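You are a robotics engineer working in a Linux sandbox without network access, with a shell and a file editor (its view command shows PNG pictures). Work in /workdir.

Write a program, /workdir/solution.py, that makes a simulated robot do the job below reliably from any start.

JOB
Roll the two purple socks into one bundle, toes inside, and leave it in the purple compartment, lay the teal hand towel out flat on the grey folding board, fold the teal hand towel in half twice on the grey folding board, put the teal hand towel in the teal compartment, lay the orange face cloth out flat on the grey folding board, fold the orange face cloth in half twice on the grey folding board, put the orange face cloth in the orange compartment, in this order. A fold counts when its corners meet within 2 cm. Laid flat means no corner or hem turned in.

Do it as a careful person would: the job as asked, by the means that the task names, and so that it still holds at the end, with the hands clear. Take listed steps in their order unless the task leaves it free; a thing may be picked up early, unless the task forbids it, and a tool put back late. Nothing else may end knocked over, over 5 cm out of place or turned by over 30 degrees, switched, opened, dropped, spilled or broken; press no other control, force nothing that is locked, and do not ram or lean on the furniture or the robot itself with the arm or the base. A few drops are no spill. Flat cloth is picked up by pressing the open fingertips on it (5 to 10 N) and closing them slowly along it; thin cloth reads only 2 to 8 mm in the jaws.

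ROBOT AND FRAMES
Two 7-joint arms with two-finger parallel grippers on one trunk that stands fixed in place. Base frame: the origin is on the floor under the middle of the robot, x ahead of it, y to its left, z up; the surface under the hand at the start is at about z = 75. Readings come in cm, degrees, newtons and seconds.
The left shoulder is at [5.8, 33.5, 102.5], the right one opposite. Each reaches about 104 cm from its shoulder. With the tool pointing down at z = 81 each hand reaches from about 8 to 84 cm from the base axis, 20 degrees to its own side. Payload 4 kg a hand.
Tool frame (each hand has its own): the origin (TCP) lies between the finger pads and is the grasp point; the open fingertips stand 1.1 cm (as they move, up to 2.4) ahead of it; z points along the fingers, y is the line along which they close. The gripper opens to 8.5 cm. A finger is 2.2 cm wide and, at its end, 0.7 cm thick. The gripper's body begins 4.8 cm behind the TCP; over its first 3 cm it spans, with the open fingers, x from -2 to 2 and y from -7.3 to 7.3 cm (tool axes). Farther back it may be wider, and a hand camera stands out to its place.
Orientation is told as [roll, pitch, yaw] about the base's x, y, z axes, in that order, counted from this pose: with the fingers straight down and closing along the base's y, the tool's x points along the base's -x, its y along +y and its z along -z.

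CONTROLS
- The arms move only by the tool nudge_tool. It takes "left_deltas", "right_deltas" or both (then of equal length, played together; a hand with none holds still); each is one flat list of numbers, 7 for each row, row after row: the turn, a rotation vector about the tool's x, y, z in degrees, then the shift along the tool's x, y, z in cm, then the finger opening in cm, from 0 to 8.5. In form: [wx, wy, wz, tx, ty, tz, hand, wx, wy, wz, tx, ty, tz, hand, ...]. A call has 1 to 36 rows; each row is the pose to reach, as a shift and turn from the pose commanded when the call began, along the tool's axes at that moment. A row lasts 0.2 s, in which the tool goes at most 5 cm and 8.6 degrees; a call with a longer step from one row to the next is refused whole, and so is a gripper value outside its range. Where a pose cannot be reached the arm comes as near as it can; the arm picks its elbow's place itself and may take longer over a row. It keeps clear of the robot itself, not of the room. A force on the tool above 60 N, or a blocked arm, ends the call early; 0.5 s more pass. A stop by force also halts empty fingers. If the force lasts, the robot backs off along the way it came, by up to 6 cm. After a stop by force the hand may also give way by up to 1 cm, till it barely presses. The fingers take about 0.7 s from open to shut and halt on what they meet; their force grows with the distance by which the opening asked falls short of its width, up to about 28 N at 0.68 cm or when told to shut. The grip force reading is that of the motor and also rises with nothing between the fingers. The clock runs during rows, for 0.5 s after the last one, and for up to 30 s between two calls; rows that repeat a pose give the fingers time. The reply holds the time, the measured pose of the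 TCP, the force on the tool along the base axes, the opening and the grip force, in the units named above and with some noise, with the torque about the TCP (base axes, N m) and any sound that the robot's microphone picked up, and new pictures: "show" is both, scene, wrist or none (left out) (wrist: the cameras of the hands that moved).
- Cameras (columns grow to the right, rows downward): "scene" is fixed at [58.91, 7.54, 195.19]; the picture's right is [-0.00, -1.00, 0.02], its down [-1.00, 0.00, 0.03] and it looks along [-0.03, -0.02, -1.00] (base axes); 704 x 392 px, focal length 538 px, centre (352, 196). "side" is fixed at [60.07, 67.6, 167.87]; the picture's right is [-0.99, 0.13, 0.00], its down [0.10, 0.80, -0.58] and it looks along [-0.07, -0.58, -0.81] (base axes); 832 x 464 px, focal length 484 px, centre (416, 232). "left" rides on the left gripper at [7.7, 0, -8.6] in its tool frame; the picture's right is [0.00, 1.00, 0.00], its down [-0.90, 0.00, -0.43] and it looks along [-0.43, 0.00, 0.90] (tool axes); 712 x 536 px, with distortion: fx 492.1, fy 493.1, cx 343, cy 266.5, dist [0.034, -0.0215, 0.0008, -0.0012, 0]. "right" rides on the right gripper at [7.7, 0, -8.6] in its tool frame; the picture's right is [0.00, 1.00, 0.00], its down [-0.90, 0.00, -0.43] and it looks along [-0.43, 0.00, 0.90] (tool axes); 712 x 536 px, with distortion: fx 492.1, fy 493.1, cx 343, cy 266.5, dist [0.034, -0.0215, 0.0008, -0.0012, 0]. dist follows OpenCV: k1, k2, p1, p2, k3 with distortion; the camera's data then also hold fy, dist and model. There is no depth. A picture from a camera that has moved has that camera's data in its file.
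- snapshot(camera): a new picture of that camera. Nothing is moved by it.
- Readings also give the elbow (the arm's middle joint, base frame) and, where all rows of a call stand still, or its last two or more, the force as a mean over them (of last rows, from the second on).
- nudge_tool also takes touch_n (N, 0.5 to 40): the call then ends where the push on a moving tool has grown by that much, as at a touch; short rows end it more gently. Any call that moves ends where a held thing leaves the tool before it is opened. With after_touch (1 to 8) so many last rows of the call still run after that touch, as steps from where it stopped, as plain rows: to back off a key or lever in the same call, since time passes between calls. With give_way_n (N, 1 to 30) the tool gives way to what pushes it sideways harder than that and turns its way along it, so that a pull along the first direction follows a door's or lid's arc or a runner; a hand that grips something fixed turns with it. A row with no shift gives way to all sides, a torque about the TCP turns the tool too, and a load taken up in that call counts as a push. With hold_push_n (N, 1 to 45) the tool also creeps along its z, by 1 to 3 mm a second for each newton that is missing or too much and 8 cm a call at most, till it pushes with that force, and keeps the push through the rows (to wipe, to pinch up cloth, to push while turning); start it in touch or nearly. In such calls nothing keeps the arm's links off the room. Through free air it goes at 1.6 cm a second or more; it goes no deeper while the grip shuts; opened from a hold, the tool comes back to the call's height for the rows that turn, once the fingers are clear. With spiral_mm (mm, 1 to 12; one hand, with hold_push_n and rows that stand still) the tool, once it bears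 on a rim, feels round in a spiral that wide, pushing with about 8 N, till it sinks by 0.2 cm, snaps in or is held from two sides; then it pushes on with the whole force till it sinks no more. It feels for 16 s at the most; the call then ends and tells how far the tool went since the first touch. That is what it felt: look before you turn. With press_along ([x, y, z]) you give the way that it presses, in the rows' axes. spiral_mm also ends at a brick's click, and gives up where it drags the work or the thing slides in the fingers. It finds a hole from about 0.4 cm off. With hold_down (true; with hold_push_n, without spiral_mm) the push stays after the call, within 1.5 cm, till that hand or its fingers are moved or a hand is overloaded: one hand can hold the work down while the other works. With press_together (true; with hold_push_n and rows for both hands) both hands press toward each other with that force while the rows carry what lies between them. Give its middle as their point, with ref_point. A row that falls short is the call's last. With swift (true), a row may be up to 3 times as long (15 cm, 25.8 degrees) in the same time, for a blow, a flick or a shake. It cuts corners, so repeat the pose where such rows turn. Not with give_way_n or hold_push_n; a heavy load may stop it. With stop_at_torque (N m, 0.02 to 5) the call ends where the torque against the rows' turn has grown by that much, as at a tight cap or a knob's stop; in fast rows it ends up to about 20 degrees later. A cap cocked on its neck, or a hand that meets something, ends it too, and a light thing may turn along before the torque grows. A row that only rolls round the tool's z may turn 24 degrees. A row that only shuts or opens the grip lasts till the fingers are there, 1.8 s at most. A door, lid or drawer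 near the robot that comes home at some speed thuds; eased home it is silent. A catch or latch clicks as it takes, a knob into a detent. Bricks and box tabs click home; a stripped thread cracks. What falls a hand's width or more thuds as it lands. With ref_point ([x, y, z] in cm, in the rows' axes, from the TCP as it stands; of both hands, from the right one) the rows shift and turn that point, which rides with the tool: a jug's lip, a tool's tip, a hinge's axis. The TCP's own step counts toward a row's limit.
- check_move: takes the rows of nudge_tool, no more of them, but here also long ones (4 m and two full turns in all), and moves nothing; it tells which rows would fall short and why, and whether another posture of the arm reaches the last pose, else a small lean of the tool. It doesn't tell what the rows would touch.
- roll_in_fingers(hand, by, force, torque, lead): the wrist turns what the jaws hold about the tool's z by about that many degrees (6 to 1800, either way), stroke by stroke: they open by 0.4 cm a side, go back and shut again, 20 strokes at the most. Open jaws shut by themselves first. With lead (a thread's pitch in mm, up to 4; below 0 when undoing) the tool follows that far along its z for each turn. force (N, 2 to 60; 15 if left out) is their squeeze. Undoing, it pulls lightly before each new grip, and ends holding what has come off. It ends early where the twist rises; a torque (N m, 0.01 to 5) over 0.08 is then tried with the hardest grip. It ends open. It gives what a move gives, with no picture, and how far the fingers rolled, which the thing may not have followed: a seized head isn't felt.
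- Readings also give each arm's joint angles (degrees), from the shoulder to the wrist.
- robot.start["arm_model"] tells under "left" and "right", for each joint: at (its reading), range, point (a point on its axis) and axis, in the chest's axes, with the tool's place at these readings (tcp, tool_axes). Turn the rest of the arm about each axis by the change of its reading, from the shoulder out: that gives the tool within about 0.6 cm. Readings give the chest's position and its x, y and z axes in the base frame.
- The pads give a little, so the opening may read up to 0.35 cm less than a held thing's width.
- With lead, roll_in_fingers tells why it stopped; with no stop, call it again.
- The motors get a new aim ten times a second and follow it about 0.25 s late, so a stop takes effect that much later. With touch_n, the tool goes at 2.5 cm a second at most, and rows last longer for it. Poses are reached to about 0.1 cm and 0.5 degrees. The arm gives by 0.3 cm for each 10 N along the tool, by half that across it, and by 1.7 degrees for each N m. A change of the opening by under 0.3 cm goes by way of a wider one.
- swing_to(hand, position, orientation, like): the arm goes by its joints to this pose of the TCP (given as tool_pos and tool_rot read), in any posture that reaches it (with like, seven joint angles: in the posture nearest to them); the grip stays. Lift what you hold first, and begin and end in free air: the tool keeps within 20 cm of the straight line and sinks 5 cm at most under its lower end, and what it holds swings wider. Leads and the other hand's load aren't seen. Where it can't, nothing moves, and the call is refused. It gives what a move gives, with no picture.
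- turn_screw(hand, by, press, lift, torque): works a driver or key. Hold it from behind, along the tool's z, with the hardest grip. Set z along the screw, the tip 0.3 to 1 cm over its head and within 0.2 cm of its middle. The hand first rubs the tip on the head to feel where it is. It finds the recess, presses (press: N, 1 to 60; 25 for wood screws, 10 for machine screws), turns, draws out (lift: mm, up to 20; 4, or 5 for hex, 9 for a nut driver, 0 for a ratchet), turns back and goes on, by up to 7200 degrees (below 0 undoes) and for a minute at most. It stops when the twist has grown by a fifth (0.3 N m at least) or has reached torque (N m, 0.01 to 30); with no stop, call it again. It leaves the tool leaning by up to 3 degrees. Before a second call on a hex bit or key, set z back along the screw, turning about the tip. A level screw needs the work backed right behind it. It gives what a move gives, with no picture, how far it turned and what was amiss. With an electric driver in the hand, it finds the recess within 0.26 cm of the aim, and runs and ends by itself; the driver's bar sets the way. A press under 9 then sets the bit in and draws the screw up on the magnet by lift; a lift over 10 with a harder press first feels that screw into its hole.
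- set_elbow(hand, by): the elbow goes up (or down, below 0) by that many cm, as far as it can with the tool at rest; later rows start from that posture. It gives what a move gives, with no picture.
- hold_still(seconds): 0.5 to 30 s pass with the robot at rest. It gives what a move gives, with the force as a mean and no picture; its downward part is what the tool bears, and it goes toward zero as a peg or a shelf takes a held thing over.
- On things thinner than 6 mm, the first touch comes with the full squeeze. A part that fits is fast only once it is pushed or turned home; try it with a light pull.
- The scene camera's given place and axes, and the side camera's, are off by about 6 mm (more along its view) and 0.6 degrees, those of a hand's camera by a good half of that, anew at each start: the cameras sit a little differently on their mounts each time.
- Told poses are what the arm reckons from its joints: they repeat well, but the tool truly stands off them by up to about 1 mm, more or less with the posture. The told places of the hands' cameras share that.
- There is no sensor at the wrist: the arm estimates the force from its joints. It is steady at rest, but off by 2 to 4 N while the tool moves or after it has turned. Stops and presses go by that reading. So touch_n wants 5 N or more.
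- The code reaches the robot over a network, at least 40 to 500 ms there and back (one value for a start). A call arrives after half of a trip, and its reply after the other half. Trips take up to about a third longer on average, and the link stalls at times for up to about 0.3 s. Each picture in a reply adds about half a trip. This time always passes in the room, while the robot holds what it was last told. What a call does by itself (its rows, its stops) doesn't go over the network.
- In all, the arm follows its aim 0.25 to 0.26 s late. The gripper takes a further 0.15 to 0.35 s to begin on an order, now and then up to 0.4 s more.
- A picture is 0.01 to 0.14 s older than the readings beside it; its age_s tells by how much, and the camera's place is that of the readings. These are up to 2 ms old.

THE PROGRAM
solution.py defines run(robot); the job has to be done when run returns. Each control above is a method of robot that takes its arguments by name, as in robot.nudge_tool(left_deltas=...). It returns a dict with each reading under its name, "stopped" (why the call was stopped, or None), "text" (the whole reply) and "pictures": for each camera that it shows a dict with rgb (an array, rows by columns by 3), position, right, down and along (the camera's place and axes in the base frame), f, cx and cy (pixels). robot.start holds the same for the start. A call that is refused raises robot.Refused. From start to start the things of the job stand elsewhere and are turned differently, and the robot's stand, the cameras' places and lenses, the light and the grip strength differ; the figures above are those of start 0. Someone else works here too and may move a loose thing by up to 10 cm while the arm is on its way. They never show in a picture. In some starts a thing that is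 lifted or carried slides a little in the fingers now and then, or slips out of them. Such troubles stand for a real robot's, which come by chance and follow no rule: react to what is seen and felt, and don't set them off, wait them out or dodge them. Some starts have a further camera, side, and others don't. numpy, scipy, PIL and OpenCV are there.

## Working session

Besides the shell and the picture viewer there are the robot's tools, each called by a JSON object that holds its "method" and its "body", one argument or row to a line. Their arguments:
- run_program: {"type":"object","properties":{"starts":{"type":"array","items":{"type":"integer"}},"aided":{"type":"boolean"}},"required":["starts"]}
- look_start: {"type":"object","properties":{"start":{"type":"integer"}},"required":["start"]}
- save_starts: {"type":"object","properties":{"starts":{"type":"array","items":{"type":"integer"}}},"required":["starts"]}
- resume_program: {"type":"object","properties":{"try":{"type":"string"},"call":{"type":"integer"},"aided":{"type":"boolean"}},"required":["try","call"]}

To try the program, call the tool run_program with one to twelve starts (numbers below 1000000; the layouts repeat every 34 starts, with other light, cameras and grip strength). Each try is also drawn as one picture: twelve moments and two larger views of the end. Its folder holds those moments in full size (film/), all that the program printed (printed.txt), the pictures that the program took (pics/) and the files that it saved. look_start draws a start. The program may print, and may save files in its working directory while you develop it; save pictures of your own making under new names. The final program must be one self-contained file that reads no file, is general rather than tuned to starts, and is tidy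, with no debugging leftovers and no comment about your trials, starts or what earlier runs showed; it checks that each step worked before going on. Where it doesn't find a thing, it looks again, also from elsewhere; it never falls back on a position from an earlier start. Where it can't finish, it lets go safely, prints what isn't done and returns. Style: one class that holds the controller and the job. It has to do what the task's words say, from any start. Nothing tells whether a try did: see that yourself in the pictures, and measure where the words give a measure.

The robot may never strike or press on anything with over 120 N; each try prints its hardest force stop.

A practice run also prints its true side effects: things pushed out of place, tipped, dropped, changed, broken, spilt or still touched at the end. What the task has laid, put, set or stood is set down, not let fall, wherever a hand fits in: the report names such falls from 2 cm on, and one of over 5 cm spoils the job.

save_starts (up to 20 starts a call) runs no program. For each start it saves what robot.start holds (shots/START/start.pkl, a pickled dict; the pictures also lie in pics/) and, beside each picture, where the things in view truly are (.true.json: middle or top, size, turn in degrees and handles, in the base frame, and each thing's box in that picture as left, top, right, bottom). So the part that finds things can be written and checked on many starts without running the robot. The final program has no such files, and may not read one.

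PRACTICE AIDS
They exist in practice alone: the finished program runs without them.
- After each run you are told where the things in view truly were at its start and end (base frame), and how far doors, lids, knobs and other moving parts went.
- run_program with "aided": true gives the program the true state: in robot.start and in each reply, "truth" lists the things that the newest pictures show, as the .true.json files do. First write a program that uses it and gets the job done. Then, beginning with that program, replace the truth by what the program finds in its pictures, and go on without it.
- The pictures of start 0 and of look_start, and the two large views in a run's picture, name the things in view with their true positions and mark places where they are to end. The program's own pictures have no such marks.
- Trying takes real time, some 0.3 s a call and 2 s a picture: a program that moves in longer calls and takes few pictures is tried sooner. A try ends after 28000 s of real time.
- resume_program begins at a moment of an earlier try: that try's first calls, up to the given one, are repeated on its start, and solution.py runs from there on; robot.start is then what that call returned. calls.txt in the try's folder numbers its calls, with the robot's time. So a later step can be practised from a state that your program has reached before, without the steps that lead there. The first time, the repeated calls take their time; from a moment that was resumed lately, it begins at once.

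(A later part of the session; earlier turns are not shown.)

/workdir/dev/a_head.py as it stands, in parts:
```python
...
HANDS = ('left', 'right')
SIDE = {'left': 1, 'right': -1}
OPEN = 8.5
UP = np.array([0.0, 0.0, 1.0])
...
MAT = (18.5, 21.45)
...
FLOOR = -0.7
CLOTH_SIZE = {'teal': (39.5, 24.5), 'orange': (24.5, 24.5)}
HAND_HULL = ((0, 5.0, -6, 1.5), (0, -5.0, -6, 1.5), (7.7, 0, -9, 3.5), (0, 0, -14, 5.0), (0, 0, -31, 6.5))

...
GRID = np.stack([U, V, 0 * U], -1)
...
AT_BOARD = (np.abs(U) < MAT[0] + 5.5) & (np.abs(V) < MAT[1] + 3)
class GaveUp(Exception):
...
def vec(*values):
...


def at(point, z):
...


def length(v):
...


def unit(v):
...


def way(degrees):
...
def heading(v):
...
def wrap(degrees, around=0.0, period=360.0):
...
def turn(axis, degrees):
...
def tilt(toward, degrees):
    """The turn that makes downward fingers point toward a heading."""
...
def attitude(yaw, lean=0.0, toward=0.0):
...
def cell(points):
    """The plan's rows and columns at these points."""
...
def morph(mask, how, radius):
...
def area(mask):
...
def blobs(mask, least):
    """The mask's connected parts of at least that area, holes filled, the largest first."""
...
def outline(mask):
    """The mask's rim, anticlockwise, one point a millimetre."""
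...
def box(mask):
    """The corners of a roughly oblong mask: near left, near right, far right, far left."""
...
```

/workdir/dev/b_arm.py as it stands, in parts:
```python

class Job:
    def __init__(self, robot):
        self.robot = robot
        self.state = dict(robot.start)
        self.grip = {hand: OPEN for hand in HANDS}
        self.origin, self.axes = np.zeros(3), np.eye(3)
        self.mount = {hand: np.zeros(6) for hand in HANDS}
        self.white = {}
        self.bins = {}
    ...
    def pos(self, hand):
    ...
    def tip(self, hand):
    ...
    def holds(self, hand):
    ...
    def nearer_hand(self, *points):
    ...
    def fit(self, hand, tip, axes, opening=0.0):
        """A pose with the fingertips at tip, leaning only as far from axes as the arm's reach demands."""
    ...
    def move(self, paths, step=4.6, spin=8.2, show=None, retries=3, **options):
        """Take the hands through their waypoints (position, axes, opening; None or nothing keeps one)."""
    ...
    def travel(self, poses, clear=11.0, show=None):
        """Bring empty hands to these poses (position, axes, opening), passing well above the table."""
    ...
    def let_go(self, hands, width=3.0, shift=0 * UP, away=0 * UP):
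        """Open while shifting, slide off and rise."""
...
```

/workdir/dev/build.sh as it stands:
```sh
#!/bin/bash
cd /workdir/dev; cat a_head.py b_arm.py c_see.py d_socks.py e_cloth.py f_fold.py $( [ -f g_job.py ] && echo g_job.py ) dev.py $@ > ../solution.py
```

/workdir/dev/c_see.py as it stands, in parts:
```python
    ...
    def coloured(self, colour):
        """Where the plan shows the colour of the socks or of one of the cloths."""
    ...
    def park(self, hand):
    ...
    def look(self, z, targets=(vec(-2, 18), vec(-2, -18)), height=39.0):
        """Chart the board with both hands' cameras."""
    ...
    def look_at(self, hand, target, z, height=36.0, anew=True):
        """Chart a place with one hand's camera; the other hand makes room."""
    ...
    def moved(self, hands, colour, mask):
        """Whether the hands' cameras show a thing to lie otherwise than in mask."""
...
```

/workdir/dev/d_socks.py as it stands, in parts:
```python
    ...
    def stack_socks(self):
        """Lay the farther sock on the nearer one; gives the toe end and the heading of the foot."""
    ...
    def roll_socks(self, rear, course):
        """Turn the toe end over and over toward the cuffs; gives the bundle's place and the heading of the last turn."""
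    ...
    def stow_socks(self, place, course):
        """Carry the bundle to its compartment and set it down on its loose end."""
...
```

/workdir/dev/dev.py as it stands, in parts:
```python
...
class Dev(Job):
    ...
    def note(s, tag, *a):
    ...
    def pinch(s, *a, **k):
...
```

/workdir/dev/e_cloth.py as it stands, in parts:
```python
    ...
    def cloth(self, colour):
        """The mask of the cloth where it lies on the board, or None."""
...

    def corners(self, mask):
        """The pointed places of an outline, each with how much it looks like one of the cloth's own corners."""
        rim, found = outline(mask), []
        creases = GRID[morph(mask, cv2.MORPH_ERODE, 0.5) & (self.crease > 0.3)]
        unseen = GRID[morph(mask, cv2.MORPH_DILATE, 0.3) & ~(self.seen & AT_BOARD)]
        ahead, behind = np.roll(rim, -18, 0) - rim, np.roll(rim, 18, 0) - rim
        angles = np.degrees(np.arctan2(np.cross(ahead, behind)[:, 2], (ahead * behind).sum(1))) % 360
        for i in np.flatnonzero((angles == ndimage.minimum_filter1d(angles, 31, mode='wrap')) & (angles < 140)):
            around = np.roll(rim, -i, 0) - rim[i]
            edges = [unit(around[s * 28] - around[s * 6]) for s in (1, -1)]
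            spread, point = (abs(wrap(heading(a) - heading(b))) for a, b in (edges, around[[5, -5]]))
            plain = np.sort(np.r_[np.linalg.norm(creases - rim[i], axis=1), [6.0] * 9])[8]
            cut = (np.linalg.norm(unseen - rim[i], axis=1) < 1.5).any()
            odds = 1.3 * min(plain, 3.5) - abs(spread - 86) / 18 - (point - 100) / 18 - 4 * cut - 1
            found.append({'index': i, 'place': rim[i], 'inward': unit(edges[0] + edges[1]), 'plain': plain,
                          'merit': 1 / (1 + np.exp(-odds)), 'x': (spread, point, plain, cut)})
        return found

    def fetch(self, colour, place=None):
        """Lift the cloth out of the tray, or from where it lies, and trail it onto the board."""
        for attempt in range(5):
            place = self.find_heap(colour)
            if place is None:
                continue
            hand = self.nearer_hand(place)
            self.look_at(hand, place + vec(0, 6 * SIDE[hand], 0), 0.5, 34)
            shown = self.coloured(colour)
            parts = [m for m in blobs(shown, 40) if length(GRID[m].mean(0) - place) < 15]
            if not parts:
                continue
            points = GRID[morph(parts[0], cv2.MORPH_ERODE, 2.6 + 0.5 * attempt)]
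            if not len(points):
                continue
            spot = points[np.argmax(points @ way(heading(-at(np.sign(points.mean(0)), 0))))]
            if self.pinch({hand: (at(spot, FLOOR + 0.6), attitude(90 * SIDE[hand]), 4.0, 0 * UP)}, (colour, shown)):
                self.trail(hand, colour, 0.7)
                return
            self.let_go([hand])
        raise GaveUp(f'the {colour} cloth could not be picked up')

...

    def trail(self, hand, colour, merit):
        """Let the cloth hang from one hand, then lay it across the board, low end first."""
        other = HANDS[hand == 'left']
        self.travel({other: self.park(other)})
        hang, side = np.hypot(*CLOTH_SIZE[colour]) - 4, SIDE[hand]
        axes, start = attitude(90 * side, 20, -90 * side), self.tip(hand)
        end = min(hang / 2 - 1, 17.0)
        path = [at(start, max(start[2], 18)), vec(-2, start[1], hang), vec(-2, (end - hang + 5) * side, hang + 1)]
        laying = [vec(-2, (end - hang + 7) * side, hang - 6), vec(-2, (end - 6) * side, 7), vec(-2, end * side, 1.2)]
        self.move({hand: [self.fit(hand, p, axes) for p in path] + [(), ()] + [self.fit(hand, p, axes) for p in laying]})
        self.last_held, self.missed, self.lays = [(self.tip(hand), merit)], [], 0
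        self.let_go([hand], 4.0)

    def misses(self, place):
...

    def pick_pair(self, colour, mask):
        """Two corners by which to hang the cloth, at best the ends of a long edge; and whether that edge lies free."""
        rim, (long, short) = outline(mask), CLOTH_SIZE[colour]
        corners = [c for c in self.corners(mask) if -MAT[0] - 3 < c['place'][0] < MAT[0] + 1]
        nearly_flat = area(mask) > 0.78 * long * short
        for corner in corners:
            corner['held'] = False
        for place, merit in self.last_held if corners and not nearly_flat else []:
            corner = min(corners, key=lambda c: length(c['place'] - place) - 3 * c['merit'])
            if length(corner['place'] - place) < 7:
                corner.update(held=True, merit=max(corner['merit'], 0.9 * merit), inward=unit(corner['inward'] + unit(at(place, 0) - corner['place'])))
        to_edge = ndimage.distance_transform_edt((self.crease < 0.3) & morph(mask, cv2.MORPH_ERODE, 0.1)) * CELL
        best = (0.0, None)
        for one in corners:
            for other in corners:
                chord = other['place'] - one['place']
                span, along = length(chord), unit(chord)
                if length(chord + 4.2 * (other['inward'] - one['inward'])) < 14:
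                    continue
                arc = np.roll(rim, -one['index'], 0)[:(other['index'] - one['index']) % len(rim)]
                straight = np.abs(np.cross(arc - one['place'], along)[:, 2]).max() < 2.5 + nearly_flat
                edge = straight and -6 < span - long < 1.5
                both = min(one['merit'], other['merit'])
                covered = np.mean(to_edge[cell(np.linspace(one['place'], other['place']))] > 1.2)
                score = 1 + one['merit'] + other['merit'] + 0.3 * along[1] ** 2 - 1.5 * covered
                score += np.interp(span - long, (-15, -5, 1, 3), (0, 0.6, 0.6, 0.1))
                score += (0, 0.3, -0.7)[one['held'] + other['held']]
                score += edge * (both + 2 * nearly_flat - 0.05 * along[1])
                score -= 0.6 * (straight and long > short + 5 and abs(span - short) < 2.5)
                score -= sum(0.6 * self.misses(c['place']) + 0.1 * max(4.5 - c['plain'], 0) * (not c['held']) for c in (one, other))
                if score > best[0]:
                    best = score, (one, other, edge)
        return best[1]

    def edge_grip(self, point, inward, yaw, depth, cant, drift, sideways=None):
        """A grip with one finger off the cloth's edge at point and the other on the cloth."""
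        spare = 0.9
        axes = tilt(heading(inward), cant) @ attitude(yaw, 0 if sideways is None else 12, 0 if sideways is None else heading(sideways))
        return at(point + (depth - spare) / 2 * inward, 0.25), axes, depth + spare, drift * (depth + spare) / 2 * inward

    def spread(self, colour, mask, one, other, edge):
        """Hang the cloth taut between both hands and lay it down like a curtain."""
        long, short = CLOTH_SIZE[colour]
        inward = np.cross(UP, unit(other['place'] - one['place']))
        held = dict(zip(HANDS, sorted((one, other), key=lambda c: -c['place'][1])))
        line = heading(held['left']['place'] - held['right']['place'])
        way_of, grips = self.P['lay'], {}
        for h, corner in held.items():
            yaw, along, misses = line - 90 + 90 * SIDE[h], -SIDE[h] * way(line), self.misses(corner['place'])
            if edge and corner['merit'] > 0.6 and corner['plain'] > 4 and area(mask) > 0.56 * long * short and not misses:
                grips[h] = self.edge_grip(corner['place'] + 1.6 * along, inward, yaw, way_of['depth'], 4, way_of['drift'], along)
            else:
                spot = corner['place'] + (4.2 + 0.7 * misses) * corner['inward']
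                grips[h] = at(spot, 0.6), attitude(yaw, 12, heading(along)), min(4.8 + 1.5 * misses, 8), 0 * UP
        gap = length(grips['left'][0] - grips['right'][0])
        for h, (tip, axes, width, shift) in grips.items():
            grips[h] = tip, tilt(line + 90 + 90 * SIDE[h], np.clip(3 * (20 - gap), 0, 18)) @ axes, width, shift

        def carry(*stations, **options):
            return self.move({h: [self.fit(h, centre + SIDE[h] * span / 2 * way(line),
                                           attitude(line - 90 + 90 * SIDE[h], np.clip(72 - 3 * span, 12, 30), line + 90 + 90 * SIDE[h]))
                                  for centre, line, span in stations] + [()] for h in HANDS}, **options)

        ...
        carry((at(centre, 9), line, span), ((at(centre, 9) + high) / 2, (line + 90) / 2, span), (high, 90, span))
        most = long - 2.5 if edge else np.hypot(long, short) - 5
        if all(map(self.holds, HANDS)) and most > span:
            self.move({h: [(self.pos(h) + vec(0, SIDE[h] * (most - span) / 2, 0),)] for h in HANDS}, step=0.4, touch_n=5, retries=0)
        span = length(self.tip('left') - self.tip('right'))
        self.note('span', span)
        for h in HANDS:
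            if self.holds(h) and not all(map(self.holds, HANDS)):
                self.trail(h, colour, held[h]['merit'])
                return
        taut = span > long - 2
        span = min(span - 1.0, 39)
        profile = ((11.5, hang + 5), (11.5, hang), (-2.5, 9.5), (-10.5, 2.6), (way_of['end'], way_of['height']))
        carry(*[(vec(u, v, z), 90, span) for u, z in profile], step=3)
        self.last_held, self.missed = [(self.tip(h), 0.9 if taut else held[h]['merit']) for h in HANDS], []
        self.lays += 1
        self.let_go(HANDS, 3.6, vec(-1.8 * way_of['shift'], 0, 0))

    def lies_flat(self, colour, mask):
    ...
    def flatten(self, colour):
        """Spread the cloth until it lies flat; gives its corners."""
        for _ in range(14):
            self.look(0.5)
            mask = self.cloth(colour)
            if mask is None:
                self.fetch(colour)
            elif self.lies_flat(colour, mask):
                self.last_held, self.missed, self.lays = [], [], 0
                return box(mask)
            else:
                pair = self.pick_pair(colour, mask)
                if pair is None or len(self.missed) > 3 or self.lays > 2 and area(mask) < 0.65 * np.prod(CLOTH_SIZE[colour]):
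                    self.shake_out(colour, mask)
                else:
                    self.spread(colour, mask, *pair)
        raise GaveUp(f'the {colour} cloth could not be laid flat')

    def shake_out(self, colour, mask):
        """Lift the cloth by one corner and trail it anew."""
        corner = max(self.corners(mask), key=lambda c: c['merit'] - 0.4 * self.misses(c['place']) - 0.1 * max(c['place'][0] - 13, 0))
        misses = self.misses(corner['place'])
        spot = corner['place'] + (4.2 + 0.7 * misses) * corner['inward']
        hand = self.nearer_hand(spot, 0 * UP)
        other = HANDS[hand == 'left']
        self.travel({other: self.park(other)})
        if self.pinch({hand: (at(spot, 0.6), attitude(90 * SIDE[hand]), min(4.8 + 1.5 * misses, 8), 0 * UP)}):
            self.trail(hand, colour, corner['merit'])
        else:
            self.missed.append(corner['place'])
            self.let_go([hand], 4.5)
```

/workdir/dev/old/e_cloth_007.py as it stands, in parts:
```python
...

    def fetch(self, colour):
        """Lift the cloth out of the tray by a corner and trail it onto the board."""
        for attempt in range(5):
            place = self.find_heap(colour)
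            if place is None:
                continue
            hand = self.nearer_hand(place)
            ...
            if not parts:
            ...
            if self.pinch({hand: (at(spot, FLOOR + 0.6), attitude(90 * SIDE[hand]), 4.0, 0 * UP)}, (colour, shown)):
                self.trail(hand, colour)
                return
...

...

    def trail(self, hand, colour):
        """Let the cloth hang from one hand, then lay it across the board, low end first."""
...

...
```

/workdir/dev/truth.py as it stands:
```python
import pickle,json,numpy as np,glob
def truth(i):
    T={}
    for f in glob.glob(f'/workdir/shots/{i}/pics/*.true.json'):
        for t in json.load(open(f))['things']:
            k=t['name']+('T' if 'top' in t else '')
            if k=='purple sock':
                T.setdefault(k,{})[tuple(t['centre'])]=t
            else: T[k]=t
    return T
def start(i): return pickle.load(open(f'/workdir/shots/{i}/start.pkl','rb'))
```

```bash
cd /workdir/dev; python3 - <<'E'
from truth import *
import numpy as np
for i in range(0,40):
    T=truth(i); b=T['grey folding boardT']; a=np.radians(b['yaw']+90); A=np.array([[np.cos(a),np.sin(a)],[-np.sin(a),np.cos(a)]])
    L=lambda p:(A@(np.array(p[:2])-b['top'][:2])).round(0).astype(int).tolist()
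    print(i,np.round(b['top'][:2]),round(b['yaw']+90),sorted([L(s['centre'])+L(s['own_corners'][0]) for s in T['purple sock'].values()]),L(T['teal hand towel']['centre']),L(T['orange face cloth']['centre']),L(T['purple compartmentT']['top']) if 'purple compartmentT' in T else None)
E
cd ../runs; grep -h -B3 -A3 MOVED 008_start13/log.txt 008_start17/log.txt 008_start33/log.txt | grep -E "TRUE|MOVED" | cut -c1-200; grep -h "left the tool" -B1 00[78]*/log.txt | grep -v '^--' | grep nudge | cut -c1-210 | head -24
```

```text
0 [68.  4.] 0 [[-4, 3, -17, -11], [9, -3, -4, -17]] [6, 35] [-12, 35] [-10, -49]
1 [68. -1.] 0 [[-4, 3, -17, -11], [9, -3, -4, -17]] [6, 34] [-13, 34] [-10, -49]
2 [64.  4.] 0 [[-4, 3, -17, -11], [9, -3, -4, -17]] [8, 35] [-11, 36] [-10, -49]
3 [58. -1.] 0 [[-4, 3, -17, -11], [9, -3, -4, -17]] [9, 36] [-10, 36] [-10, -49]
4 [46. 51.] 45 [[-4, 3, -17, -11], [9, -3, -4, -17]] [6, 33] [-12, 33] [-10, -49]
5 [68. -1.] 0 [[-4, 3, -17, -11], [9, -3, -4, -17]] [8, 34] [-10, 35] [-10, -49]
6 [54. -1.] 0 [[-4, 3, -17, -11], [9, -3, -4, -17]] [9, 35] [-10, 35] [-10, -49]
7 [64.  9.] 0 [[-4, 3, -17, -11], [9, -3, -4, -17]] [7, 36] [-12, 36] [-10, -49]
8 [58. -1.] 1 [[-4, 3, -17, -11], [9, -3, -4, -17]] [9, 33] [-10, 34] [-10, -49]
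9 [54.  4.] 0 [[-4, 3, -17, -11], [9, -3, -4, -17]] [9, 33] [-9, 34] [-10, -49]
10 [64.  4.] 0 [[-4, 3, -17, -11], [9, -3, -4, -17]] [8, 34] [-11, 36] [-10, -49]
11 [68.  4.] -1 [[-4, 3, -17, -11], [9, -3, -4, -17]] [6, 35] [-13, 34] [-8, -49]
12 [68.  4.] 0 [[-4, 3, -17, -11], [9, -3, -4, -17]] [9, 36] [-10, 36] [-10, -49]
13 [64. -1.] 0 [[-4, 3, -17, -11], [9, -3, -4, -17]] [8, 36] [-11, 36] [-10, -49]
14 [54.  4.] 0 [[-4, 3, -17, -11], [9, -3, -4, -17]] [6, 34] [-13, 34] [-10, -49]
15 [64.  4.] 0 [[-4, 3, -17, -11], [9, -3, -4, -17]] [7, 34] [-12, 33] [-10, -49]
16 [64.  4.] 0 [[-4, 3, -17, -11], [9, -3, -4, -17]] [7, 34] [-11, 34] [-10, -49]
17 [63. -2.] 1 [[-4, 3, -17, -11], [9, -3, -4, -17]] [10, 37] [-8, 37] [-10, -48]
18 [54.  9.] 0 [[-4, 3, -17, -11], [9, -3, -4, -17]] [9, 36] [-9, 36] [-10, -49]
19 [64. 14.] 0 [[-4, 3, -17, -11], [9, -3, -4, -17]] [7, 36] [-12, 36] [-10, -49]
20 [68. -1.] 0 [[-4, 3, -17, -11], [9, -3, -4, -17]] [7, 35] [-12, 34] [-10, -49]
21 [64.  4.] 0 [[-4, 3, -17, -11], [9, -3, -4, -17]] [7, 34] [-11, 33] [-10, -49]
22 [64.  4.] 0 [[-4, 3, -17, -11], [9, -3, -4, -17]] [8, 34] [-11, 34] [-10, -49]
23 [54. -1.] 0 [[-4, 3, -17, -11], [9, -3, -4, -17]] [6, 34] [-12, 34] [-10, -49]
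24 [58. -1.] 0 [[-4, 3, -17, -11], [9, -3, -4, -17]] [10, 36] [-9, 36] [-10, -49]
25 [64. -1.] 0 [[-4, 3, -17, -11], [9, -3, -4, -17]] [6, 35] [-12, 35] [-10, -49]
26 [64. -1.] 0 [[-4, 3, -17, -11], [9, -3, -4, -17]] [8, 34] [-10, 36] [-10, -49]
27 [64.  4.] 0 [[-4, 3, -17, -11], [9, -3, -4, -17]] [9, 33] [-10, 33] [-10, -49]
28 [58.  4.] 1 [[-4, 3, -17, -11], [9, -3, -4, -17]] [10, 36] [-9, 35] [-10, -49]
29 [58. -1.] 0 [[-4, 3, -17, -11], [9, -3, -4, -17]] [7, 34] [-12, 34] [-10, -49]
30 [58. -1.] 0 [[-4, 3, -17, -11], [9, -3, -4, -17]] [9, 36] [-10, 36] [-10, -49]
31 [58. -1.] 0 [[-4, 3, -17, -11], [9, -3, -4, -17]] [6, 36] [-12, 35] [-10, -49]
32 [64.  4.] 0 [[-4, 3, -17, -11], [9, -3, -4, -17]] [8, 36] [-10, 34] [-10, -49]
33 [64.  9.] 0 [[-4, 3, -17, -11], [9, -3, -4, -17]] [6, 34] [-12, 36] [-10, -49]
34 [68.  4.] 0 [[-4, 3, -17, -11], [9, -3, -4, -17]] [6, 35] [-12, 35] [-10, -49]
35 [68. -1.] 0 [[-4, 3, -17, -11], [9, -3, -4, -17]] [6, 34] [-13, 34] [-10, -49]
36 [64.  4.] 0 [[-4, 3, -17, -11], [9, -3, -4, -17]] [8, 35] [-11, 36] [-10, -49]
37 [58. -1.] 0 [[-4, 3, -17, -11], [9, -3, -4, -17]] [9, 36] [-10, 36] [-10, -49]
38 [46. 51.] 45 [[-4, 3, -17, -11], [9, -3, -4, -17]] [6, 33] [-12, 33] [-10, -49]
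39 [68. -1.] 0 [[-4, 3, -17, -11], [9, -3, -4, -17]] [8, 34] [-10, 35] [-10, -49]
[653.1 2669 #216] MOVED
[653.1 2669 #216] TRUE moved d47 [[-15.2, 13.1, 1.9], [-14.5, 14.4, 1.3], [-14.4, 12.9, 0.9], [-15.2, 12.9, 0.3]] open 0.27 top 4.1
[677.9 2913 #231] TRUE pair d44 [[-0.7, -0.7, 0.4], [-14.1, 10.0, 1.3], [-1.5, 1.9, 0.4], [-2.8, -20.7, 0.7]] open 0.42 top 3.8
[680.5 2920 #232] MOVED
[680.5 2920 #232] TRUE moved d45 [[-0.7, -0.7, 0.4], [-14.1, 10.0, 1.3], [-1.5, 1.9, 0.4], [-2.8, -20.7, 0.7]] open 0.42 top 3.8
[186.7  669 #62] TRUE pair d9 [[0.4, -2.4, 1.0], [1.9, 16.8, 0.4], [5.6, -0.2, 0.5], [-9.7, -13.2, 0.8]] open 0.33 top 5.7
[189.2  675 #63] MOVED
[189.2  675 #63] TRUE moved d10 [[0.4, -2.4, 1.0], [1.9, 16.8, 0.4], [5.6, -0.2, 0.5], [-9.7, -13.2, 0.8]] open 0.33 top 5.7
[218.8  845 #75] TRUE pair d14 [[-13.7, -11.2, 1.7], [-11.0, 10.0, 3.4], [-18.3, -14.2, 0.4], [4.1, -13.9, 0.7]] open 0.42 top 3.7
[221.2  851 #76] MOVED
[221.2  851 #76] TRUE moved d15 [[-13.7, -11.2, 1.7], [-11.0, 10.0, 3.4], [-18.3, -14.2, 0.4], [4.1, -13.9, 0.7]] open 0.42 top 3.7
[ 41.3   84 #17]  . nudge hold_push_n,show 13 l [11.1 12.6  2.8] F [-1  0  0] o1.25 j 7,77,-51,30,57,73,147 13 r [ -0.8 -11.8   2.7] F [ 0  0 -1] o0.82 j 2,66,-41,54,40,70,83
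[ 47.5  123 #18]  . nudge hold_push_n,show 6 l [10.9 12.5  2.8] F [0 0 1] o0.40 j 7,76,-51,32,57,72,146 6 r [ -0.7 -11.7   2.7] F [-1 -1 -1] o0.23 j 2,66,-42,54,40,70,84
[267.1  926 #90]  . nudge  9 l [-4.6 12.3  7.9] F [2 0 1] o0.68 j 9,47,0,75,-16,54,86 9 r [ -2.6 -12.1   7.9] F [4 2 0] o0.00 j 6,54,-21,64,4,58,72
[129.9  387 #35]  . nudge  9 l [-1.1 17.6  7.7] F [-1 -1  5] o0.64 j -14,37,-19,101,-3,40,84 9 r [  2.4 -18.7   7.7] F [ 0 -1  5] o0.00 j 23,43,11,85,-28,52,98
[111.8  389 #34]  . nudge  9 l [-7.9 15.8  7.9] F [ 0 -2  2] o0.72 j -13,54,-47,80,30,53,47 9 r [ -4.2 -17.    8.1] F [1 1 5] o0.00 j 5,49,-1,69,-14,60,97
[156.8  545 #47]  . nudge hold_push_n,show 13 l [-12.3  22.5   2.8] F [-1 -1  0] o1.13 j -7,43,-23,101,16,29,29 13 r [0.3 7.7 3. ] F [0 0 0] o0.41 j 25,72,-7,28,-5,73,102
[228.4  792 #64]  . nudge  11 l [-11.4  22.1   8.9] F [ 0 -1  2] o0.35 j 3,34,-7,100,-7,33,43 11 r [0.7 8.4 6.2] F [-1 -1 -6] o0.00 j 22,68,-14,34,-2,68,108
[262.8  925 #73]  . nudge  11 l [-11.7  22.2   7.9] F [-1 -1  1] o0.00 j 7,35,0,100,-14,33,49 11 r [1.2 8.8 7.7] F [0 2 0] o0.23 j 22,66,-15,35,0,66,108
[138.8  487 #40]  . nudge touch_n 18 l [ 0.2 18.9 32.1] F [0 0 2] o0.00 j -20,47,-55,44,23,97,71 18 r [  0.  -18.7  32.2] F [ 0  1 -1] o0.63 j 12,42,-7,38,-9,94,71
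[165.1  604 #47]  . nudge  9 l [-2.3 -7.8  7.2] F [1 0 5] o0.00 j 6,55,-39,72,29,51,27 9 r [  2.4 -22.8   7.4] F [1 1 3] o1.08 j 5,55,-12,60,-3,64,95
[341.0 1256 #93]  . nudge hold_push_n,show 13 l [-12.4   8.6   2.9] F [1 1 3] o2.76 j -6,43,-27,104,14,31,55 13 r [-13.1 -17.4   2.9] F [0 0 2] o2.88 j 3,47,-29,96,15,38,62
[456.8 1731 #131]  . nudge hold_push_n,show 13 l [-7.1 19.7  3.2] F [0 0 2] o2.23 j -1,41,-17,102,0,36,84 13 r [ -9.6 -14.5   2.8] F [1 1 4] o1.20 j -2,40,-25,109,12,27,57
[483.4 1857 #140]  . nudge hold_push_n,show 13 l [-9.9 19.3  2.9] F [3 0 2] o2.48 j 6,35,-12,116,-1,18,42 13 r [ 5.3 -8.7  2.9] F [ 2 -3  1] o2.69 j 2,62,-34,60,20,65,94
[485.7 1865 #141]  . nudge hold_push_n,show 8 l [-10.   19.3   2.9] F [ 2 -1  2] o1.77 j 5,35,-12,116,-2,18,42 8 r [ 5.4 -8.7  2.9] F [ 1 -4  1] o1.29 j 1,63,-34,60,20,66,95
[493.7 1895 #143]  . nudge  10 l [-10.5  18.6   6.5] F [ 2  1 -1] o0.00 j 4,30,-15,117,-2,22,42 10 r [ 5.9 -8.   6.9] F [ 3 -2  3] o0.55 j 1,61,-36,56,18,70,96
[ 65.0  194 #20]  . nudge  22 l [0.1 9.2 8.8] F [ 2 -2  4] o0.00 j 5,42,-29,89,26,52,131 22 r [  1.9 -13.1   7.8] F [ 0 -1  5] o0.26 j 16,43,-16,83,15,51,142
[766.0 3068 #232]  . nudge hold_push_n,show 13 l [-2.7 13.1  3.3] F [1 0 2] o2.57 j -2,62,-28,57,15,68,98 13 r [-13.1 -11.3   2.8] F [0 0 2] o3.43 j 16,45,-10,93,-1,32,39
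[159.2  506 #51]  . nudge  9 l [ 2.9  2.  14.7] F [-1 -1  0] o0.48 j -7,55,-49,68,11,69,86 9 r [ -5.1 -12.9  14.5] F [ 0 -1  0] o0.00 j 11,23,-7,115,-39,26,77
[182.4  582 #59]  . nudge hold_push_n,show 13 l [-2.3 12.8  2.9] F [0 0 0] o1.80 j -19,46,-36,113,7,14,58 13 r [ 0.8 -3.2  3.2] F [ 1 -2  3] o1.20 j 14,53,-12,79,-22,48,102
[536.4 2164 #171]  . nudge hold_push_n,show 13 l [-18.3  12.    3.2] F [3 2 4] o1.52 j 5,31,-25,131,29,15,17 13 r [-11.1 -13.    3.2] F [-1 -4  5] o0.64 j 7,39,-24,110,7,29,74
[501.9 2044 #148]  . nudge hold_push_n,show 13 l [-14.4   5.8   3.2] F [2 1 0] o2.45 j -11,47,-38,109,11,20,58 13 r [-13.9 -11.2   2.7] F [ 1 -1  1] o1.39 j 1,46,-21,101,-18,30,95
[452.7 1859 #154]  . nudge  9 l [ 5.4 10.8 24.3] F [ 0 -1 -1] o0.36 j 2,53,-34,39,10,85,65 9 r [ 5.4 -8.8 24.1] F [ 2 -2 -1] o0.59 j 3,53,-28,38,4,85,70
[112.4  298 #34]  . nudge hold_push_n,show 13 l [-2.  16.   3.1] F [2 0 1] o2.32 j -24,49,-32,96,3,45,103 13 r [-8.9 -0.1  3.3] F [ 1 -1  2] o1.24 j 43,42,4,102,-45,21,74
[530.1 2209 #166]  . nudge show 15 l [7.4 6.1 4.7] F [1 0 0] o0.25 j -7,65,-37,51,23,67,71 15 r [  8.3 -15.9   4.7] F [ 2 -1  1] o0.00 j 15,70,-21,31,8,73,66
```

```bash
cd /workdir/dev; mkdir -p old; cp e_cloth.py f_fold.py d_socks.py old/; python3 - <<'E'
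import re
s=open('e_cloth.py').read()
a=s.index('    def corners(self, mask):'); b=s.index('    def fetch(')
s=s[:a]+'''    def corners(self, colour, mask):
        """The pointed places of an outline, each with the chance that it is one of the cloth's own corners.

        An own corner is square, lies far out, has plain cloth behind it and no deep shadow beside it, as a fold has.
        """
        rim, found = outline(mask), []
        creases = GRID[morph(mask, cv2.MORPH_ERODE, 0.5) & (self.crease > 0.3)]
        unseen = GRID[morph(mask, cv2.MORPH_DILATE, 0.3) & ~(self.seen & AT_BOARD)]
        tangent, light = np.roll(rim, -4, 0) - np.roll(rim, 4, 0), ndimage.gaussian_filter(self.plan.mean(-1), 0.7)
        outward = np.cross(tangent / (np.linalg.norm(tangent, axis=1)[:, None] + 1e-9), UP)
        shade = light[cell(rim + 0.2 * outward)] - light[cell(rim + 0.9 * outward)]
        ahead, behind = np.roll(rim, -18, 0) - rim, np.roll(rim, 18, 0) - rim
        angles = np.degrees(np.arctan2(np.cross(ahead, behind)[:, 2], (ahead * behind).sum(1))) % 360
        middle = GRID[mask].mean(0)
        for i in np.flatnonzero((angles == ndimage.minimum_filter1d(angles, 31, mode='wrap')) & (angles < 140)):
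            around, beside = np.roll(rim, -i, 0) - rim[i], np.roll(shade, -i)
            edges = [unit(around[s * 28] - around[s * 6]) for s in (1, -1)]
            spread, point = (abs(wrap(heading(a) - heading(b))) for a, b in (edges, around[[5, -5]]))
            plain = np.sort(np.r_[np.linalg.norm(creases - rim[i], axis=1), [6.0] * 9])[8]
            cut = (np.linalg.norm(unseen - rim[i], axis=1) < 1.5).any()
            odds = (0.86 + 0.56 * min(plain, 3.5) + 5.5 * length(rim[i] - middle) / np.hypot(*CLOTH_SIZE[colour]) - 1.3 * cut
                    - 0.011 * abs(spread - 86) - 0.035 * point - 1.8 * (np.median(beside[12:42]) + np.median(beside[-42:-12])))
            found.append({'index': i, 'place': rim[i], 'inward': unit(edges[0] + edges[1]), 'plain': plain, 'held': False,
                          'hems': [heading(around[s * 50] - around[s * 6]) for s in (1, -1)], 'merit': 1 / (1 + np.exp(-odds))})
        return found

'''+s[b:]
a=s.index('    def pick_pair('); b=s.index('    def edge_grip(')
s=s[:a]+'''    def pick_pair(self, colour, mask):
        """Two corners by which to hang the cloth, at best the ends of a long edge; and whether that edge lies free."""
        rim, (long, short) = outline(mask), CLOTH_SIZE[colour]
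        corners = [c for c in self.corners(colour, mask) if -MAT[0] - 3 < c['place'][0] < MAT[0] + 1]
        nearly_flat = area(mask) > 0.78 * long * short
        for place in self.last_held if corners and not nearly_flat else []:
            corner = min(corners, key=lambda c: length(c['place'] - place) - 3 * c['merit'])
            corner['held'] |= length(corner['place'] - place) < 7
        curtain = len(self.last_held) == 2
        diagonal = curtain and length(self.last_held[0] - self.last_held[1]) > long - 2
        best = (-np.inf, None)
        for one in corners:
            for other in corners:
                chord = other['place'] - one['place']
                span, along = length(chord), unit(chord)
                arc = np.roll(rim, -one['index'], 0)[:(other['index'] - one['index']) % len(rim)]
                if length(chord + 4.2 * (other['inward'] - one['inward'])) < 14 or 2 * len(arc) > len(rim):
                    continue
                misfit, held = abs(0.1 * len(arc) - long), one['held'] + other['held']
                edge = misfit < 4 and np.abs(np.cross(arc - one['place'], along)[:, 2]).max() < 4.5
                score = (0, 0.6 * diagonal, -4)[held] - 0.14 * min(misfit, 15) - 2.5 * np.clip(span - long - nearly_flat, 0, 2)
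                score += 2.3 * curtain * along[1] ** 2 - 0.9 * (long > short + 5 and abs(span - short) < 2.5)
                for corner, course in ((one, heading(chord)), (other, heading(-chord))):
                    score += 3 * corner['merit'] - 0.03 * min([45] + [abs(wrap(hem - course)) for hem in corner['hems']])
                    score -= 1.5 * self.misses(corner['place']) + 0.25 * nearly_flat * max(4.5 - corner['plain'], 0)
                if score > best[0]:
                    best = score, (one, other, edge)
        return best[1]

'''+s[b:]
s=s.replace("self.last_held, self.missed, self.lays = [(self.tip(hand), merit)], [], 0","self.last_held, self.missed = [self.tip(hand)], []")
s=s.replace("def trail(self, hand, colour, merit):","def trail(self, hand, colour):").replace("self.trail(hand, colour, 0.7)","self.trail(hand, colour)").replace("self.trail(h, colour, held[h]['merit'])","self.trail(h, colour)").replace("self.trail(hand, colour, corner['merit'])","self.trail(hand, colour)")
s=s.replace("if edge and corner['merit'] > 0.6 and corner['plain'] > 4 and area(mask) > 0.56 * long * short and not misses:","if edge and corner['merit'] > 0.6 and corner['plain'] > 3.5 and not misses:")
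s=s.replace("way_of, grips = self.P['lay'], {}","grips = {}").replace("way_of['depth'], 4, way_of['drift'], along)","2.4, 4, along)")
s=s.replace('''        taut = span > long - 2
        span = min(span - 1.0, 39)
        profile = ((11.5, hang + 5), (11.5, hang), (-2.5, 9.5), (-10.5, 2.6), (way_of['end'], way_of['height']))
        carry(*[(vec(u, v, z), 90, span) for u, z in profile], step=3)
        self.last_held, self.missed = [(self.tip(h), 0.9 if taut else held[h]['merit']) for h in HANDS], []
        self.lays += 1
        self.let_go(HANDS, 3.6, vec(-1.8 * way_of['shift'], 0, 0))
''','''        end = -12.5 if edge else -11.0
        profile = ((11.5, hang + 5), (11.5, hang), (-2.5, 9.5), (end + 2, 2.6), (end, 0.7))
        carry(*[(vec(u, v, z), 90, min(span - 1.0, 37.5)) for u, z in profile], step=3)
        self.last_held, self.missed = [self.tip(h) for h in HANDS], []
        self.let_go(HANDS, 3.6, vec(-1.8, 0, 0))
''')
s=s.replace("def spread(self, colour, mask, one, other, edge):","def spread(self, colour, one, other, edge):").replace("self.spread(colour, mask, *pair)","self.spread(colour, *pair)")
s=s.replace("def edge_grip(self, point, inward, yaw, depth, cant, drift, sideways=None):","def edge_grip(self, point, inward, yaw, depth, cant, sideways=None):").replace("drift * (depth + spare) / 2 * inward","(depth + spare) / 2 * inward")
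s=s.replace("self.last_held, self.missed, self.lays = [], [], 0","self.last_held, self.missed = [], []")
s=s.replace("if pair is None or len(self.missed) > 3 or self.lays > 2 and area(mask) < 0.65 * np.prod(CLOTH_SIZE[colour]):","if pair is None or len(self.missed) > 3:")
s=s.replace("for _ in range(14):","for _ in range(30):").replace("self.corners(mask)","self.corners(colour, mask)")
s=s.replace("def fetch(self, colour, place=None):","def fetch(self, colour):")
open('e_cloth.py','w').write(s)
s=open('a_head.py').read(); s=s.replace("self.last_held, self.missed, self.lays = [], [], 0","self.last_held, self.missed = [], []"); open('a_head.py','w').write(s)
E
grep -n "diagonal\|span" e_cloth.py | head -30; grep -h "NOTE span" ../runs/008*/log.txt | awk '{printf "%.1f ", $NF}' | fold -w 200
```

```text
90:        diagonal = curtain and length(self.last_held[0] - self.last_held[1]) > long - 2
95:                span, along = length(chord), unit(chord)
101:                score = (0, 0.6 * diagonal, -4)[held] - 0.14 * min(misfit, 15) - 2.5 * np.clip(span - long - nearly_flat, 0, 2)
102:                score += 2.3 * curtain * along[1] ** 2 - 0.9 * (long > short + 5 and abs(span - short) < 2.5)
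135:            return self.move({h: [self.fit(h, centre + SIDE[h] * span / 2 * way(line),
136:                                           attitude(line - 90 + 90 * SIDE[h], np.clip(72 - 3 * span, 12, 30), line + 90 + 90 * SIDE[h]))
137:                                  for centre, line, span in stations] + [()] for h in HANDS}, **options)
146:        centre, span = (self.tip('left') + self.tip('right')) / 2, max(length(self.tip('left') - self.tip('right')) - 2, 14)
149:        carry((at(centre, 9), line, span), ((at(centre, 9) + high) / 2, (line + 90) / 2, span), (high, 90, span))
151:        if all(map(self.holds, HANDS)) and most > span:
152:            self.move({h: [(self.pos(h) + vec(0, SIDE[h] * (most - span) / 2, 0),)] for h in HANDS}, step=0.4, touch_n=5, retries=0)
153:        span = length(self.tip('left') - self.tip('right'))
154:        self.note('span', span)
161:        carry(*[(vec(u, v, z), 90, min(span - 1.0, 37.5)) for u, z in profile], step=3)
15.6 24.8 17.5 19.5 23.4 21.6 34.2 32.4 40.4 28.9 30.3 31.7 24.8 38.9 32.6 41.2 32.1 36.9 20.0 17.3 20.0 21.6 21.7 21.5 19.8 19.6 18.3 20.2 21.6 18.4 14.7 16.2 21.6 26.9 40.3 36.2 26.6 28.9 37.8 24.9 
27.0 41.4 31.8 29.1 34.2 36.8 14.8 28.0 16.1 15.2 17.0 19.6 20.8 32.7 32.0 33.1 36.5 16.9 21.3 20.9 20.2 20.4 20.7 17.9 19.2 19.5 20.4 17.9 20.0 33.7 21.1 32.5 34.5 20.9 35.3 40.6 31.3 33.4 32.4 19.3 
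36.7 36.7 25.7 36.2 16.9 22.0 25.0 18.5 18.2 20.9 35.4 36.9 35.1 34.4 36.9 18.8 19.1 22.0 14.9 22.1 29.3 14.9 16.2 21.6 17.1 17.4 35.9 28.3 35.5 27.6 33.4 34.3 33.3 18.2 14.6 27.9 28.6 32.7 34.5 36.5 
36.7 14.9 16.4 22.0 16.1 18.2 15.3 21.8 21.3 21.7 22.0 21.9 16.8 18.5 21.5 19.8 16.4 21.7 28.2 30.3 36.9 33.7 35.8 22.8 19.3 26.2 15.3 25.7 35.5 36.9 36.7 
```

```bash
cd /workdir/dev; python3 - <<'E'
s=open('e_cloth.py').read()
a=s.index("        inward = np.cross(UP, unit(other['place'] - one['place']))"); b=s.index("        gap = length(grips['left'][0]")
s=s[:a]+'''        inward = heading(other['place'] - one['place']) + 90
        held = dict(zip(HANDS, sorted((one, other), key=lambda c: -c['place'][1])))
        line, grips = heading(held['left']['place'] - held['right']['place']), {}
        for h, corner in held.items():
            yaw, along, misses = line - 90 + 90 * SIDE[h], line + 90 + 90 * SIDE[h], self.misses(corner['place'])
            bend = min((wrap(hem - along) for hem in corner['hems']), key=abs)
            if edge and corner['merit'] > 0.6 and corner['plain'] > 3.5 and abs(bend) < 30 and not misses:
                grips[h] = self.edge_grip(corner['place'] + 1.6 * way(along + bend), way(inward + bend), yaw + bend, 2.4, 4, way(along + bend))
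            else:
                spot = corner['place'] + (4.2 + 0.7 * misses) * corner['inward']
                grips[h] = at(spot, 0.6), attitude(yaw, 12, along), min(4.8 + 1.5 * misses, 8), 0 * UP
'''+s[b:]
s=s.replace("min(span - 1.0, 37.5)) for u, z in profile]","min(span - 1, 36)) for u, z in profile]").replace("self.last_held, self.missed = [self.tip(h) for h in HANDS], []","self.last_held, self.missed = [vec(end, v + SIDE[h] * span / 2, 0) for h in HANDS], []")
open('e_cloth.py','w').write(s)
E
cat > f_fold.py <<'E'

    # Folding

    def top_corner(self, mask, corner, outward):
        """The corner of the uppermost layer, bounded by the shadows along its hems, near a corner of the outline."""
        near = mask & (np.linalg.norm(GRID - corner, axis=-1) < 11)
        crease = ndimage.gaussian_filter(self.crease, 1.0)
        plain = near & (crease < np.median(crease[near]) + 0.125)
        middle = blobs(morph(plain, cv2.MORPH_OPEN, 1.3), 5)
        if not middle:
            return corner - 5 * outward
        points = GRID[ndimage.binary_dilation(middle[0], iterations=12, mask=plain)]
        return points[np.argmax(points @ outward)] + 0.4 * outward

    def layer_corners(self, mask, expected, drag, outward):
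        """Where the corners of a pile of layers lie, the lowest first.

        The uppermost is seen; the others follow it by their shares in drag, and are bounded by the outline.
        outward holds the two directions in which the pile's corner faces.
        """
        rim, diagonal = outline(mask), unit(outward.sum(0))
        corner = rim[np.argmax(rim @ diagonal)]
        layers = expected + np.outer(drag, self.top_corner(mask, corner, diagonal) - expected[-1])
        for direction in outward:
            reach, out = np.max(rim[np.linalg.norm(rim - corner, axis=1) < 3.5] @ direction), layers @ direction
            bounded = np.minimum(out[:-1], reach)
            if reach > out[-1] + 0.4:
                bounded[np.argmax(out[:-1])] = reach
            layers[:-1] += np.outer(bounded - out[:-1], direction)
        return layers

    def turn_over(self, grips, goals, cant, height):
        """Carry the held edges in an arc to their goals and let them lie down."""
        paths = {}
        for h, goal in goals.items():
            start = at(self.tip(h), 0)
            course, rise = unit(goal - start), length(goal - start) / 2
            axes = tilt(heading(course), -cant) @ grips[h][1]
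            paths[h] = [self.fit(h, start + f * (goal - start) + (z * rise + f * height) * UP, axes)
                        for f, z in ((0.08, 0.3), (0.3, 0.72), (0.55, 0.82), (0.8, 0.52), (0.95, 0.16), (1, 0))] + [()]
        self.move(paths, step=2.5, show='wrist')
        self.note('put')
        self.let_go(list(goals), 3.6, 1.7 * course)

    def stroke(self, strokes, z):
        """Slide the upper layers along with closed fingertips; strokes: for each hand the spot and the shift."""
        poses = {h: self.fit(h, at(spot, z), attitude(90 * SIDE[h], 12 * (len(strokes) - 1), -90 * SIDE[h])) for h, (spot, _) in strokes.items()}
        self.travel({h: (poses[h][0] + 4 * UP, poses[h][1], 0) if h in poses else self.park(h) for h in HANDS})
        self.move({h: [poses[h]] for h in poses}, step=1.5)
        self.move({h: [()] * 4 + [(self.pos(h) + shift + 0.3 * unit(shift),), (), ()] for h, (_, shift) in strokes.items()},
                  step=0.4, hold_push_n=self.P['push'])
        self.move({h: [(self.pos(h) + 1 * UP,), (self.pos(h) + 6 * UP,)] for h in poses})

    def fold_first(self, colour, flat, lead):
        """Bring the two far corners onto the near ones, shifted by lead; whether it could take them."""
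        grips, goals = {}, {}
        for h, (far, near, far_other, near_other) in zip(HANDS, (flat[[3, 0, 2, 1]], flat[[2, 1, 3, 0]])):
            inward, along = unit(near - far), unit(far_other - far)
            grips[h] = self.edge_grip(far + 1.6 * along, inward, wrap(heading(inward) - 180) + 90 * SIDE[h], 2.7, 4, along)
            goals[h] = near + lead + 1.6 * unit(near_other - near) - 1.8 * inward
        if not self.pinch(grips, (colour, self.coloured(colour))):
            self.let_go(HANDS)
            return False
        self.note('pinched')
        self.turn_over(grips, goals, 4, 1.0)
        return True

    def true_up_first(self, colour, flat, lead):
        """Stroke the halved cloth till its corners meet; gives the pair of corners at each end, or None."""
        pairs = [np.array([corner, corner]) for corner in flat[:2]]
        for strokes_left in range(4, -1, -1):
            self.look(1.0, (flat[0] + vec(2, -1.5, 0), flat[1] + vec(2, 1.5, 0)), 36)
            mask = self.cloth(colour)
            if mask is None or not self.has_size(mask, colour, (1, 0.5)):
                return None
            strokes = {}
            for k, h in enumerate(HANDS):
                outward = facing(flat, k)
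                lower, upper = pairs[k] = self.layer_corners(mask, pairs[k], (0, 1), outward)
                if length(lower + lead - upper) > 0.7:
                    strokes[h] = upper - 3 * outward.sum(0), lower + lead - upper
            gap = max(map(widest, pairs))
            self.note('first', np.array(pairs)[..., :2].ravel(), gap)
            if gap > 6:
                return None
            if not strokes or not strokes_left:
                return pairs if gap < 1.8 else None
            self.stroke(strokes, 0.9)

    def has_size(self, mask, colour, shares):
        """Whether a mask is an oblong whose sides are about these shares of the cloth's."""
        corners, sides = box(mask), np.multiply(CLOTH_SIZE[colour], shares)
        found = np.linalg.norm(corners - np.roll(corners, -1, 0), axis=1).reshape(2, 2).mean(0)
        return np.abs(found - sides).max() < 3.5 and area(mask) > 0.85 * np.prod(found)

    def fold_second(self, colour, flat, pairs, stay):
        """Bring one end of the halved cloth onto the other (stay: 0 where the left end stays, 1 for the right)."""
        way_of, hand, other = self.P['second'], HANDS[1 - stay], HANDS[stay]
        ends = [pair.mean(0) - way_of['aside'] * facing(flat, k)[0] for k, pair in enumerate(pairs)]
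        inward = unit(ends[stay] - ends[1 - stay])
        start, goal = (ends[k] + ((pairs[k][0] - ends[k]) @ inward) * inward for k in (1 - stay, stay))
        yaw = wrap(heading(inward) + 90, 150 * SIDE[hand], 180)
        grips = {hand: self.edge_grip(start, inward, yaw, way_of['depth'], way_of['cant'])}
        shown = self.coloured(colour)
        self.travel({other: self.park(other)})
        if not self.pinch(grips, (colour, shown)):
            self.let_go([hand])
            return False
        self.note('pinched')
        self.turn_over(grips, {hand: goal - way_of['short'] * inward}, way_of['cant'], 1.8)
        return True

    def true_up_second(self, colour, flat, pairs, stay):
        """Stroke the quartered cloth till its four corners meet; gives the widest gap between them."""
        hand, outward = HANDS[stay], facing(flat, stay)
        lower, upper = pairs[stay]
        skew = (facing(flat, 1 - stay) @ (pairs[1 - stay][1] - pairs[1 - stay][0]) + (-0.5, 1.7)) @ outward
        layers, drag = np.array([lower, upper, lower + skew, lower]), (0, 0, 1, 1)
        shifts = [vec(a, b) @ outward for a in np.arange(-4, 4.1, 0.2) for b in np.arange(-4, 4.1, 0.2)]

        def drag_of(shift):
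            return DRAG_OUT if shift @ outward[1] > -0.3 else DRAG_BACK

        for strokes_left in range(3, -1, -1):
            self.look_at(hand, lower - (2, 3) @ outward, 1.6, 36)
            mask = self.cloth(colour)
            if mask is None or not self.has_size(mask, colour, (0.5, 0.5)):
                return np.inf
            layers = self.layer_corners(mask, layers, drag, outward)
            shift = min(shifts, key=lambda s: widest(layers + np.outer(drag_of(s), s)) + 0.1 * length(s))
            gap, drag = widest(layers), drag_of(shift)
            self.note('second', layers[:, :2].ravel(), gap, shift)
            if gap < 1.3 or gap > 6 or widest(layers + np.outer(drag, shift)) > gap - 0.3 or not strokes_left:
                return gap
            self.stroke({hand: (layers[-1] - self.P['spot'] * outward.sum(0), shift)}, 1.9)

    def fold(self, colour, flat, stay):
        """Fold the flat cloth in half twice; gives the widest gap between its corners."""
        lead = self.P['lead'] * facing(flat, stay)[1]
        if not self.fold_first(colour, flat, lead):
            return np.inf
        for _ in range(3):
            pairs = self.true_up_first(colour, flat, lead)
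            if pairs is None:
                break
            if self.fold_second(colour, flat, pairs, stay):
                return self.true_up_second(colour, flat, pairs, stay)
        return np.inf

    # Putting a cloth away

    def view_compartment(self, colour):
        """Chart a compartment from above, following it if the sorter has been moved."""
        hand = self.nearer_hand(self.bins[colour].mean(0))
        self.look_at(hand, self.bins[colour].mean(0) + vec(0, 5 * SIDE[hand], 0), FLOOR + 0.7, 42)

    def stow_cloth(self, colour, stay):
        """Take the folded cloth by its four corners together, carry it hanging and lay it in its compartment."""
        way_of, hand = self.P['stow'], HANDS[stay]
        for _ in range(3):
            mask = self.cloth(colour)
            if mask is None or not self.has_size(mask, colour, (0.5, 0.5)):
                return False
            packet = box(mask)
            outward = facing(packet, stay)
            inward = -unit(outward.sum(0))
            spot, yaw = packet[stay] + way_of['depth'] * inward, wrap(heading(inward), 150 * SIDE[hand], 180)
            if self.pinch({hand: (at(spot, 0.2), attitude(yaw), way_of['width'], 0 * UP)}, (colour, self.coloured(colour)), push=way_of['push']):
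                break
            self.let_go([hand], OPEN)
            self.look_at(hand, packet[stay] - (2, 3) @ outward, 1.6, 36)
        else:
            return False
        self.note('pinched')
        walls, tail = self.bins[colour], packet[2 + stay] - spot
        twist = wrap(heading(facing(walls, stay)[0]) - heading(outward[0]))
        spare = max(length(walls[0] - walls[1]) - length(packet[0] - packet[1]) - 6, 0) / 2
        goal = walls.mean(0) + turn(UP, twist) @ (spot - packet.mean(0)) + (0.3, spare) @ facing(walls, stay)
        hang, swerve = length(tail), 0.7 * wrap(heading(tail) - heading(inward))
        lifting = [at(spot + f * tail, z * hang) for f, z in ((0.02, 0.25), (0.2, 0.6), (0.5, 0.9))] + [at(spot + 0.6 * tail, hang + 4)]
        self.move({hand: [self.fit(hand, p, attitude(yaw)) for p in lifting] + [()]}, step=2, show='both')
        self.note('hanging')
        tail, axes = turn(UP, twist) @ tail, attitude(yaw + twist + swerve)
        if self.holds(hand):
            self.move({hand: [self.fit(hand, at(goal + 0.75 * tail, hang + 4), axes), ()]}, step=2)
        if self.holds(hand):
            laying = ((0.75, 0.95), (0.45, 0.72), (0.22, 0.45), (0.08, 0.2), (0, 0))
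            self.move({hand: [self.fit(hand, at(goal + f * tail, FLOOR + 0.4 + z * hang), axes) for f, z in laying] + [()]}, step=2, show='both')
        held = self.holds(hand)
        self.note('put')
        self.let_go([hand], way_of['open'])
        self.view_compartment(colour)
        return held
E
cat > g_job.py <<'E'

    # The job

    def put_socks_away(self):
        self.stow_socks(*self.roll_socks(*self.stack_socks()))

    def put_cloth_away(self, colour):
        stay = HANDS.index(self.nearer_hand(self.bins[colour].mean(0)))
        for tries_left in range(3, -1, -1):
            gap = self.fold(colour, self.flatten(colour), stay)
            if gap < (self.P['accept'] if tries_left else 4) and self.stow_cloth(colour, stay):
                return
        raise GaveUp(f'the {colour} cloth could not be folded and put in its compartment')
E
python3 - <<'E'
s=open('a_head.py').read()
s=s.replace("HAND_HULL =","DRAG_OUT, DRAG_BACK = (0, 0.45, 0.75, 1), (0, 0.2, 0.4, 1)\nHAND_HULL =")
s=s.replace('''class Job:''','''def facing(corners, k):
    """The two directions in which an oblong's near corner k faces: toward the robot and to the side."""
    return np.array([unit(corners[:2].sum(0) - corners[2:].sum(0)), unit(corners[[k, 3 - k]].sum(0) - corners[[1 - k, 2 + k]].sum(0))])


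def widest(points):
    return float(np.linalg.norm(points[:, None] - points, axis=-1).max())


class Job:''')
open('a_head.py','w').write(s)
E
```

```text
(no output)
```

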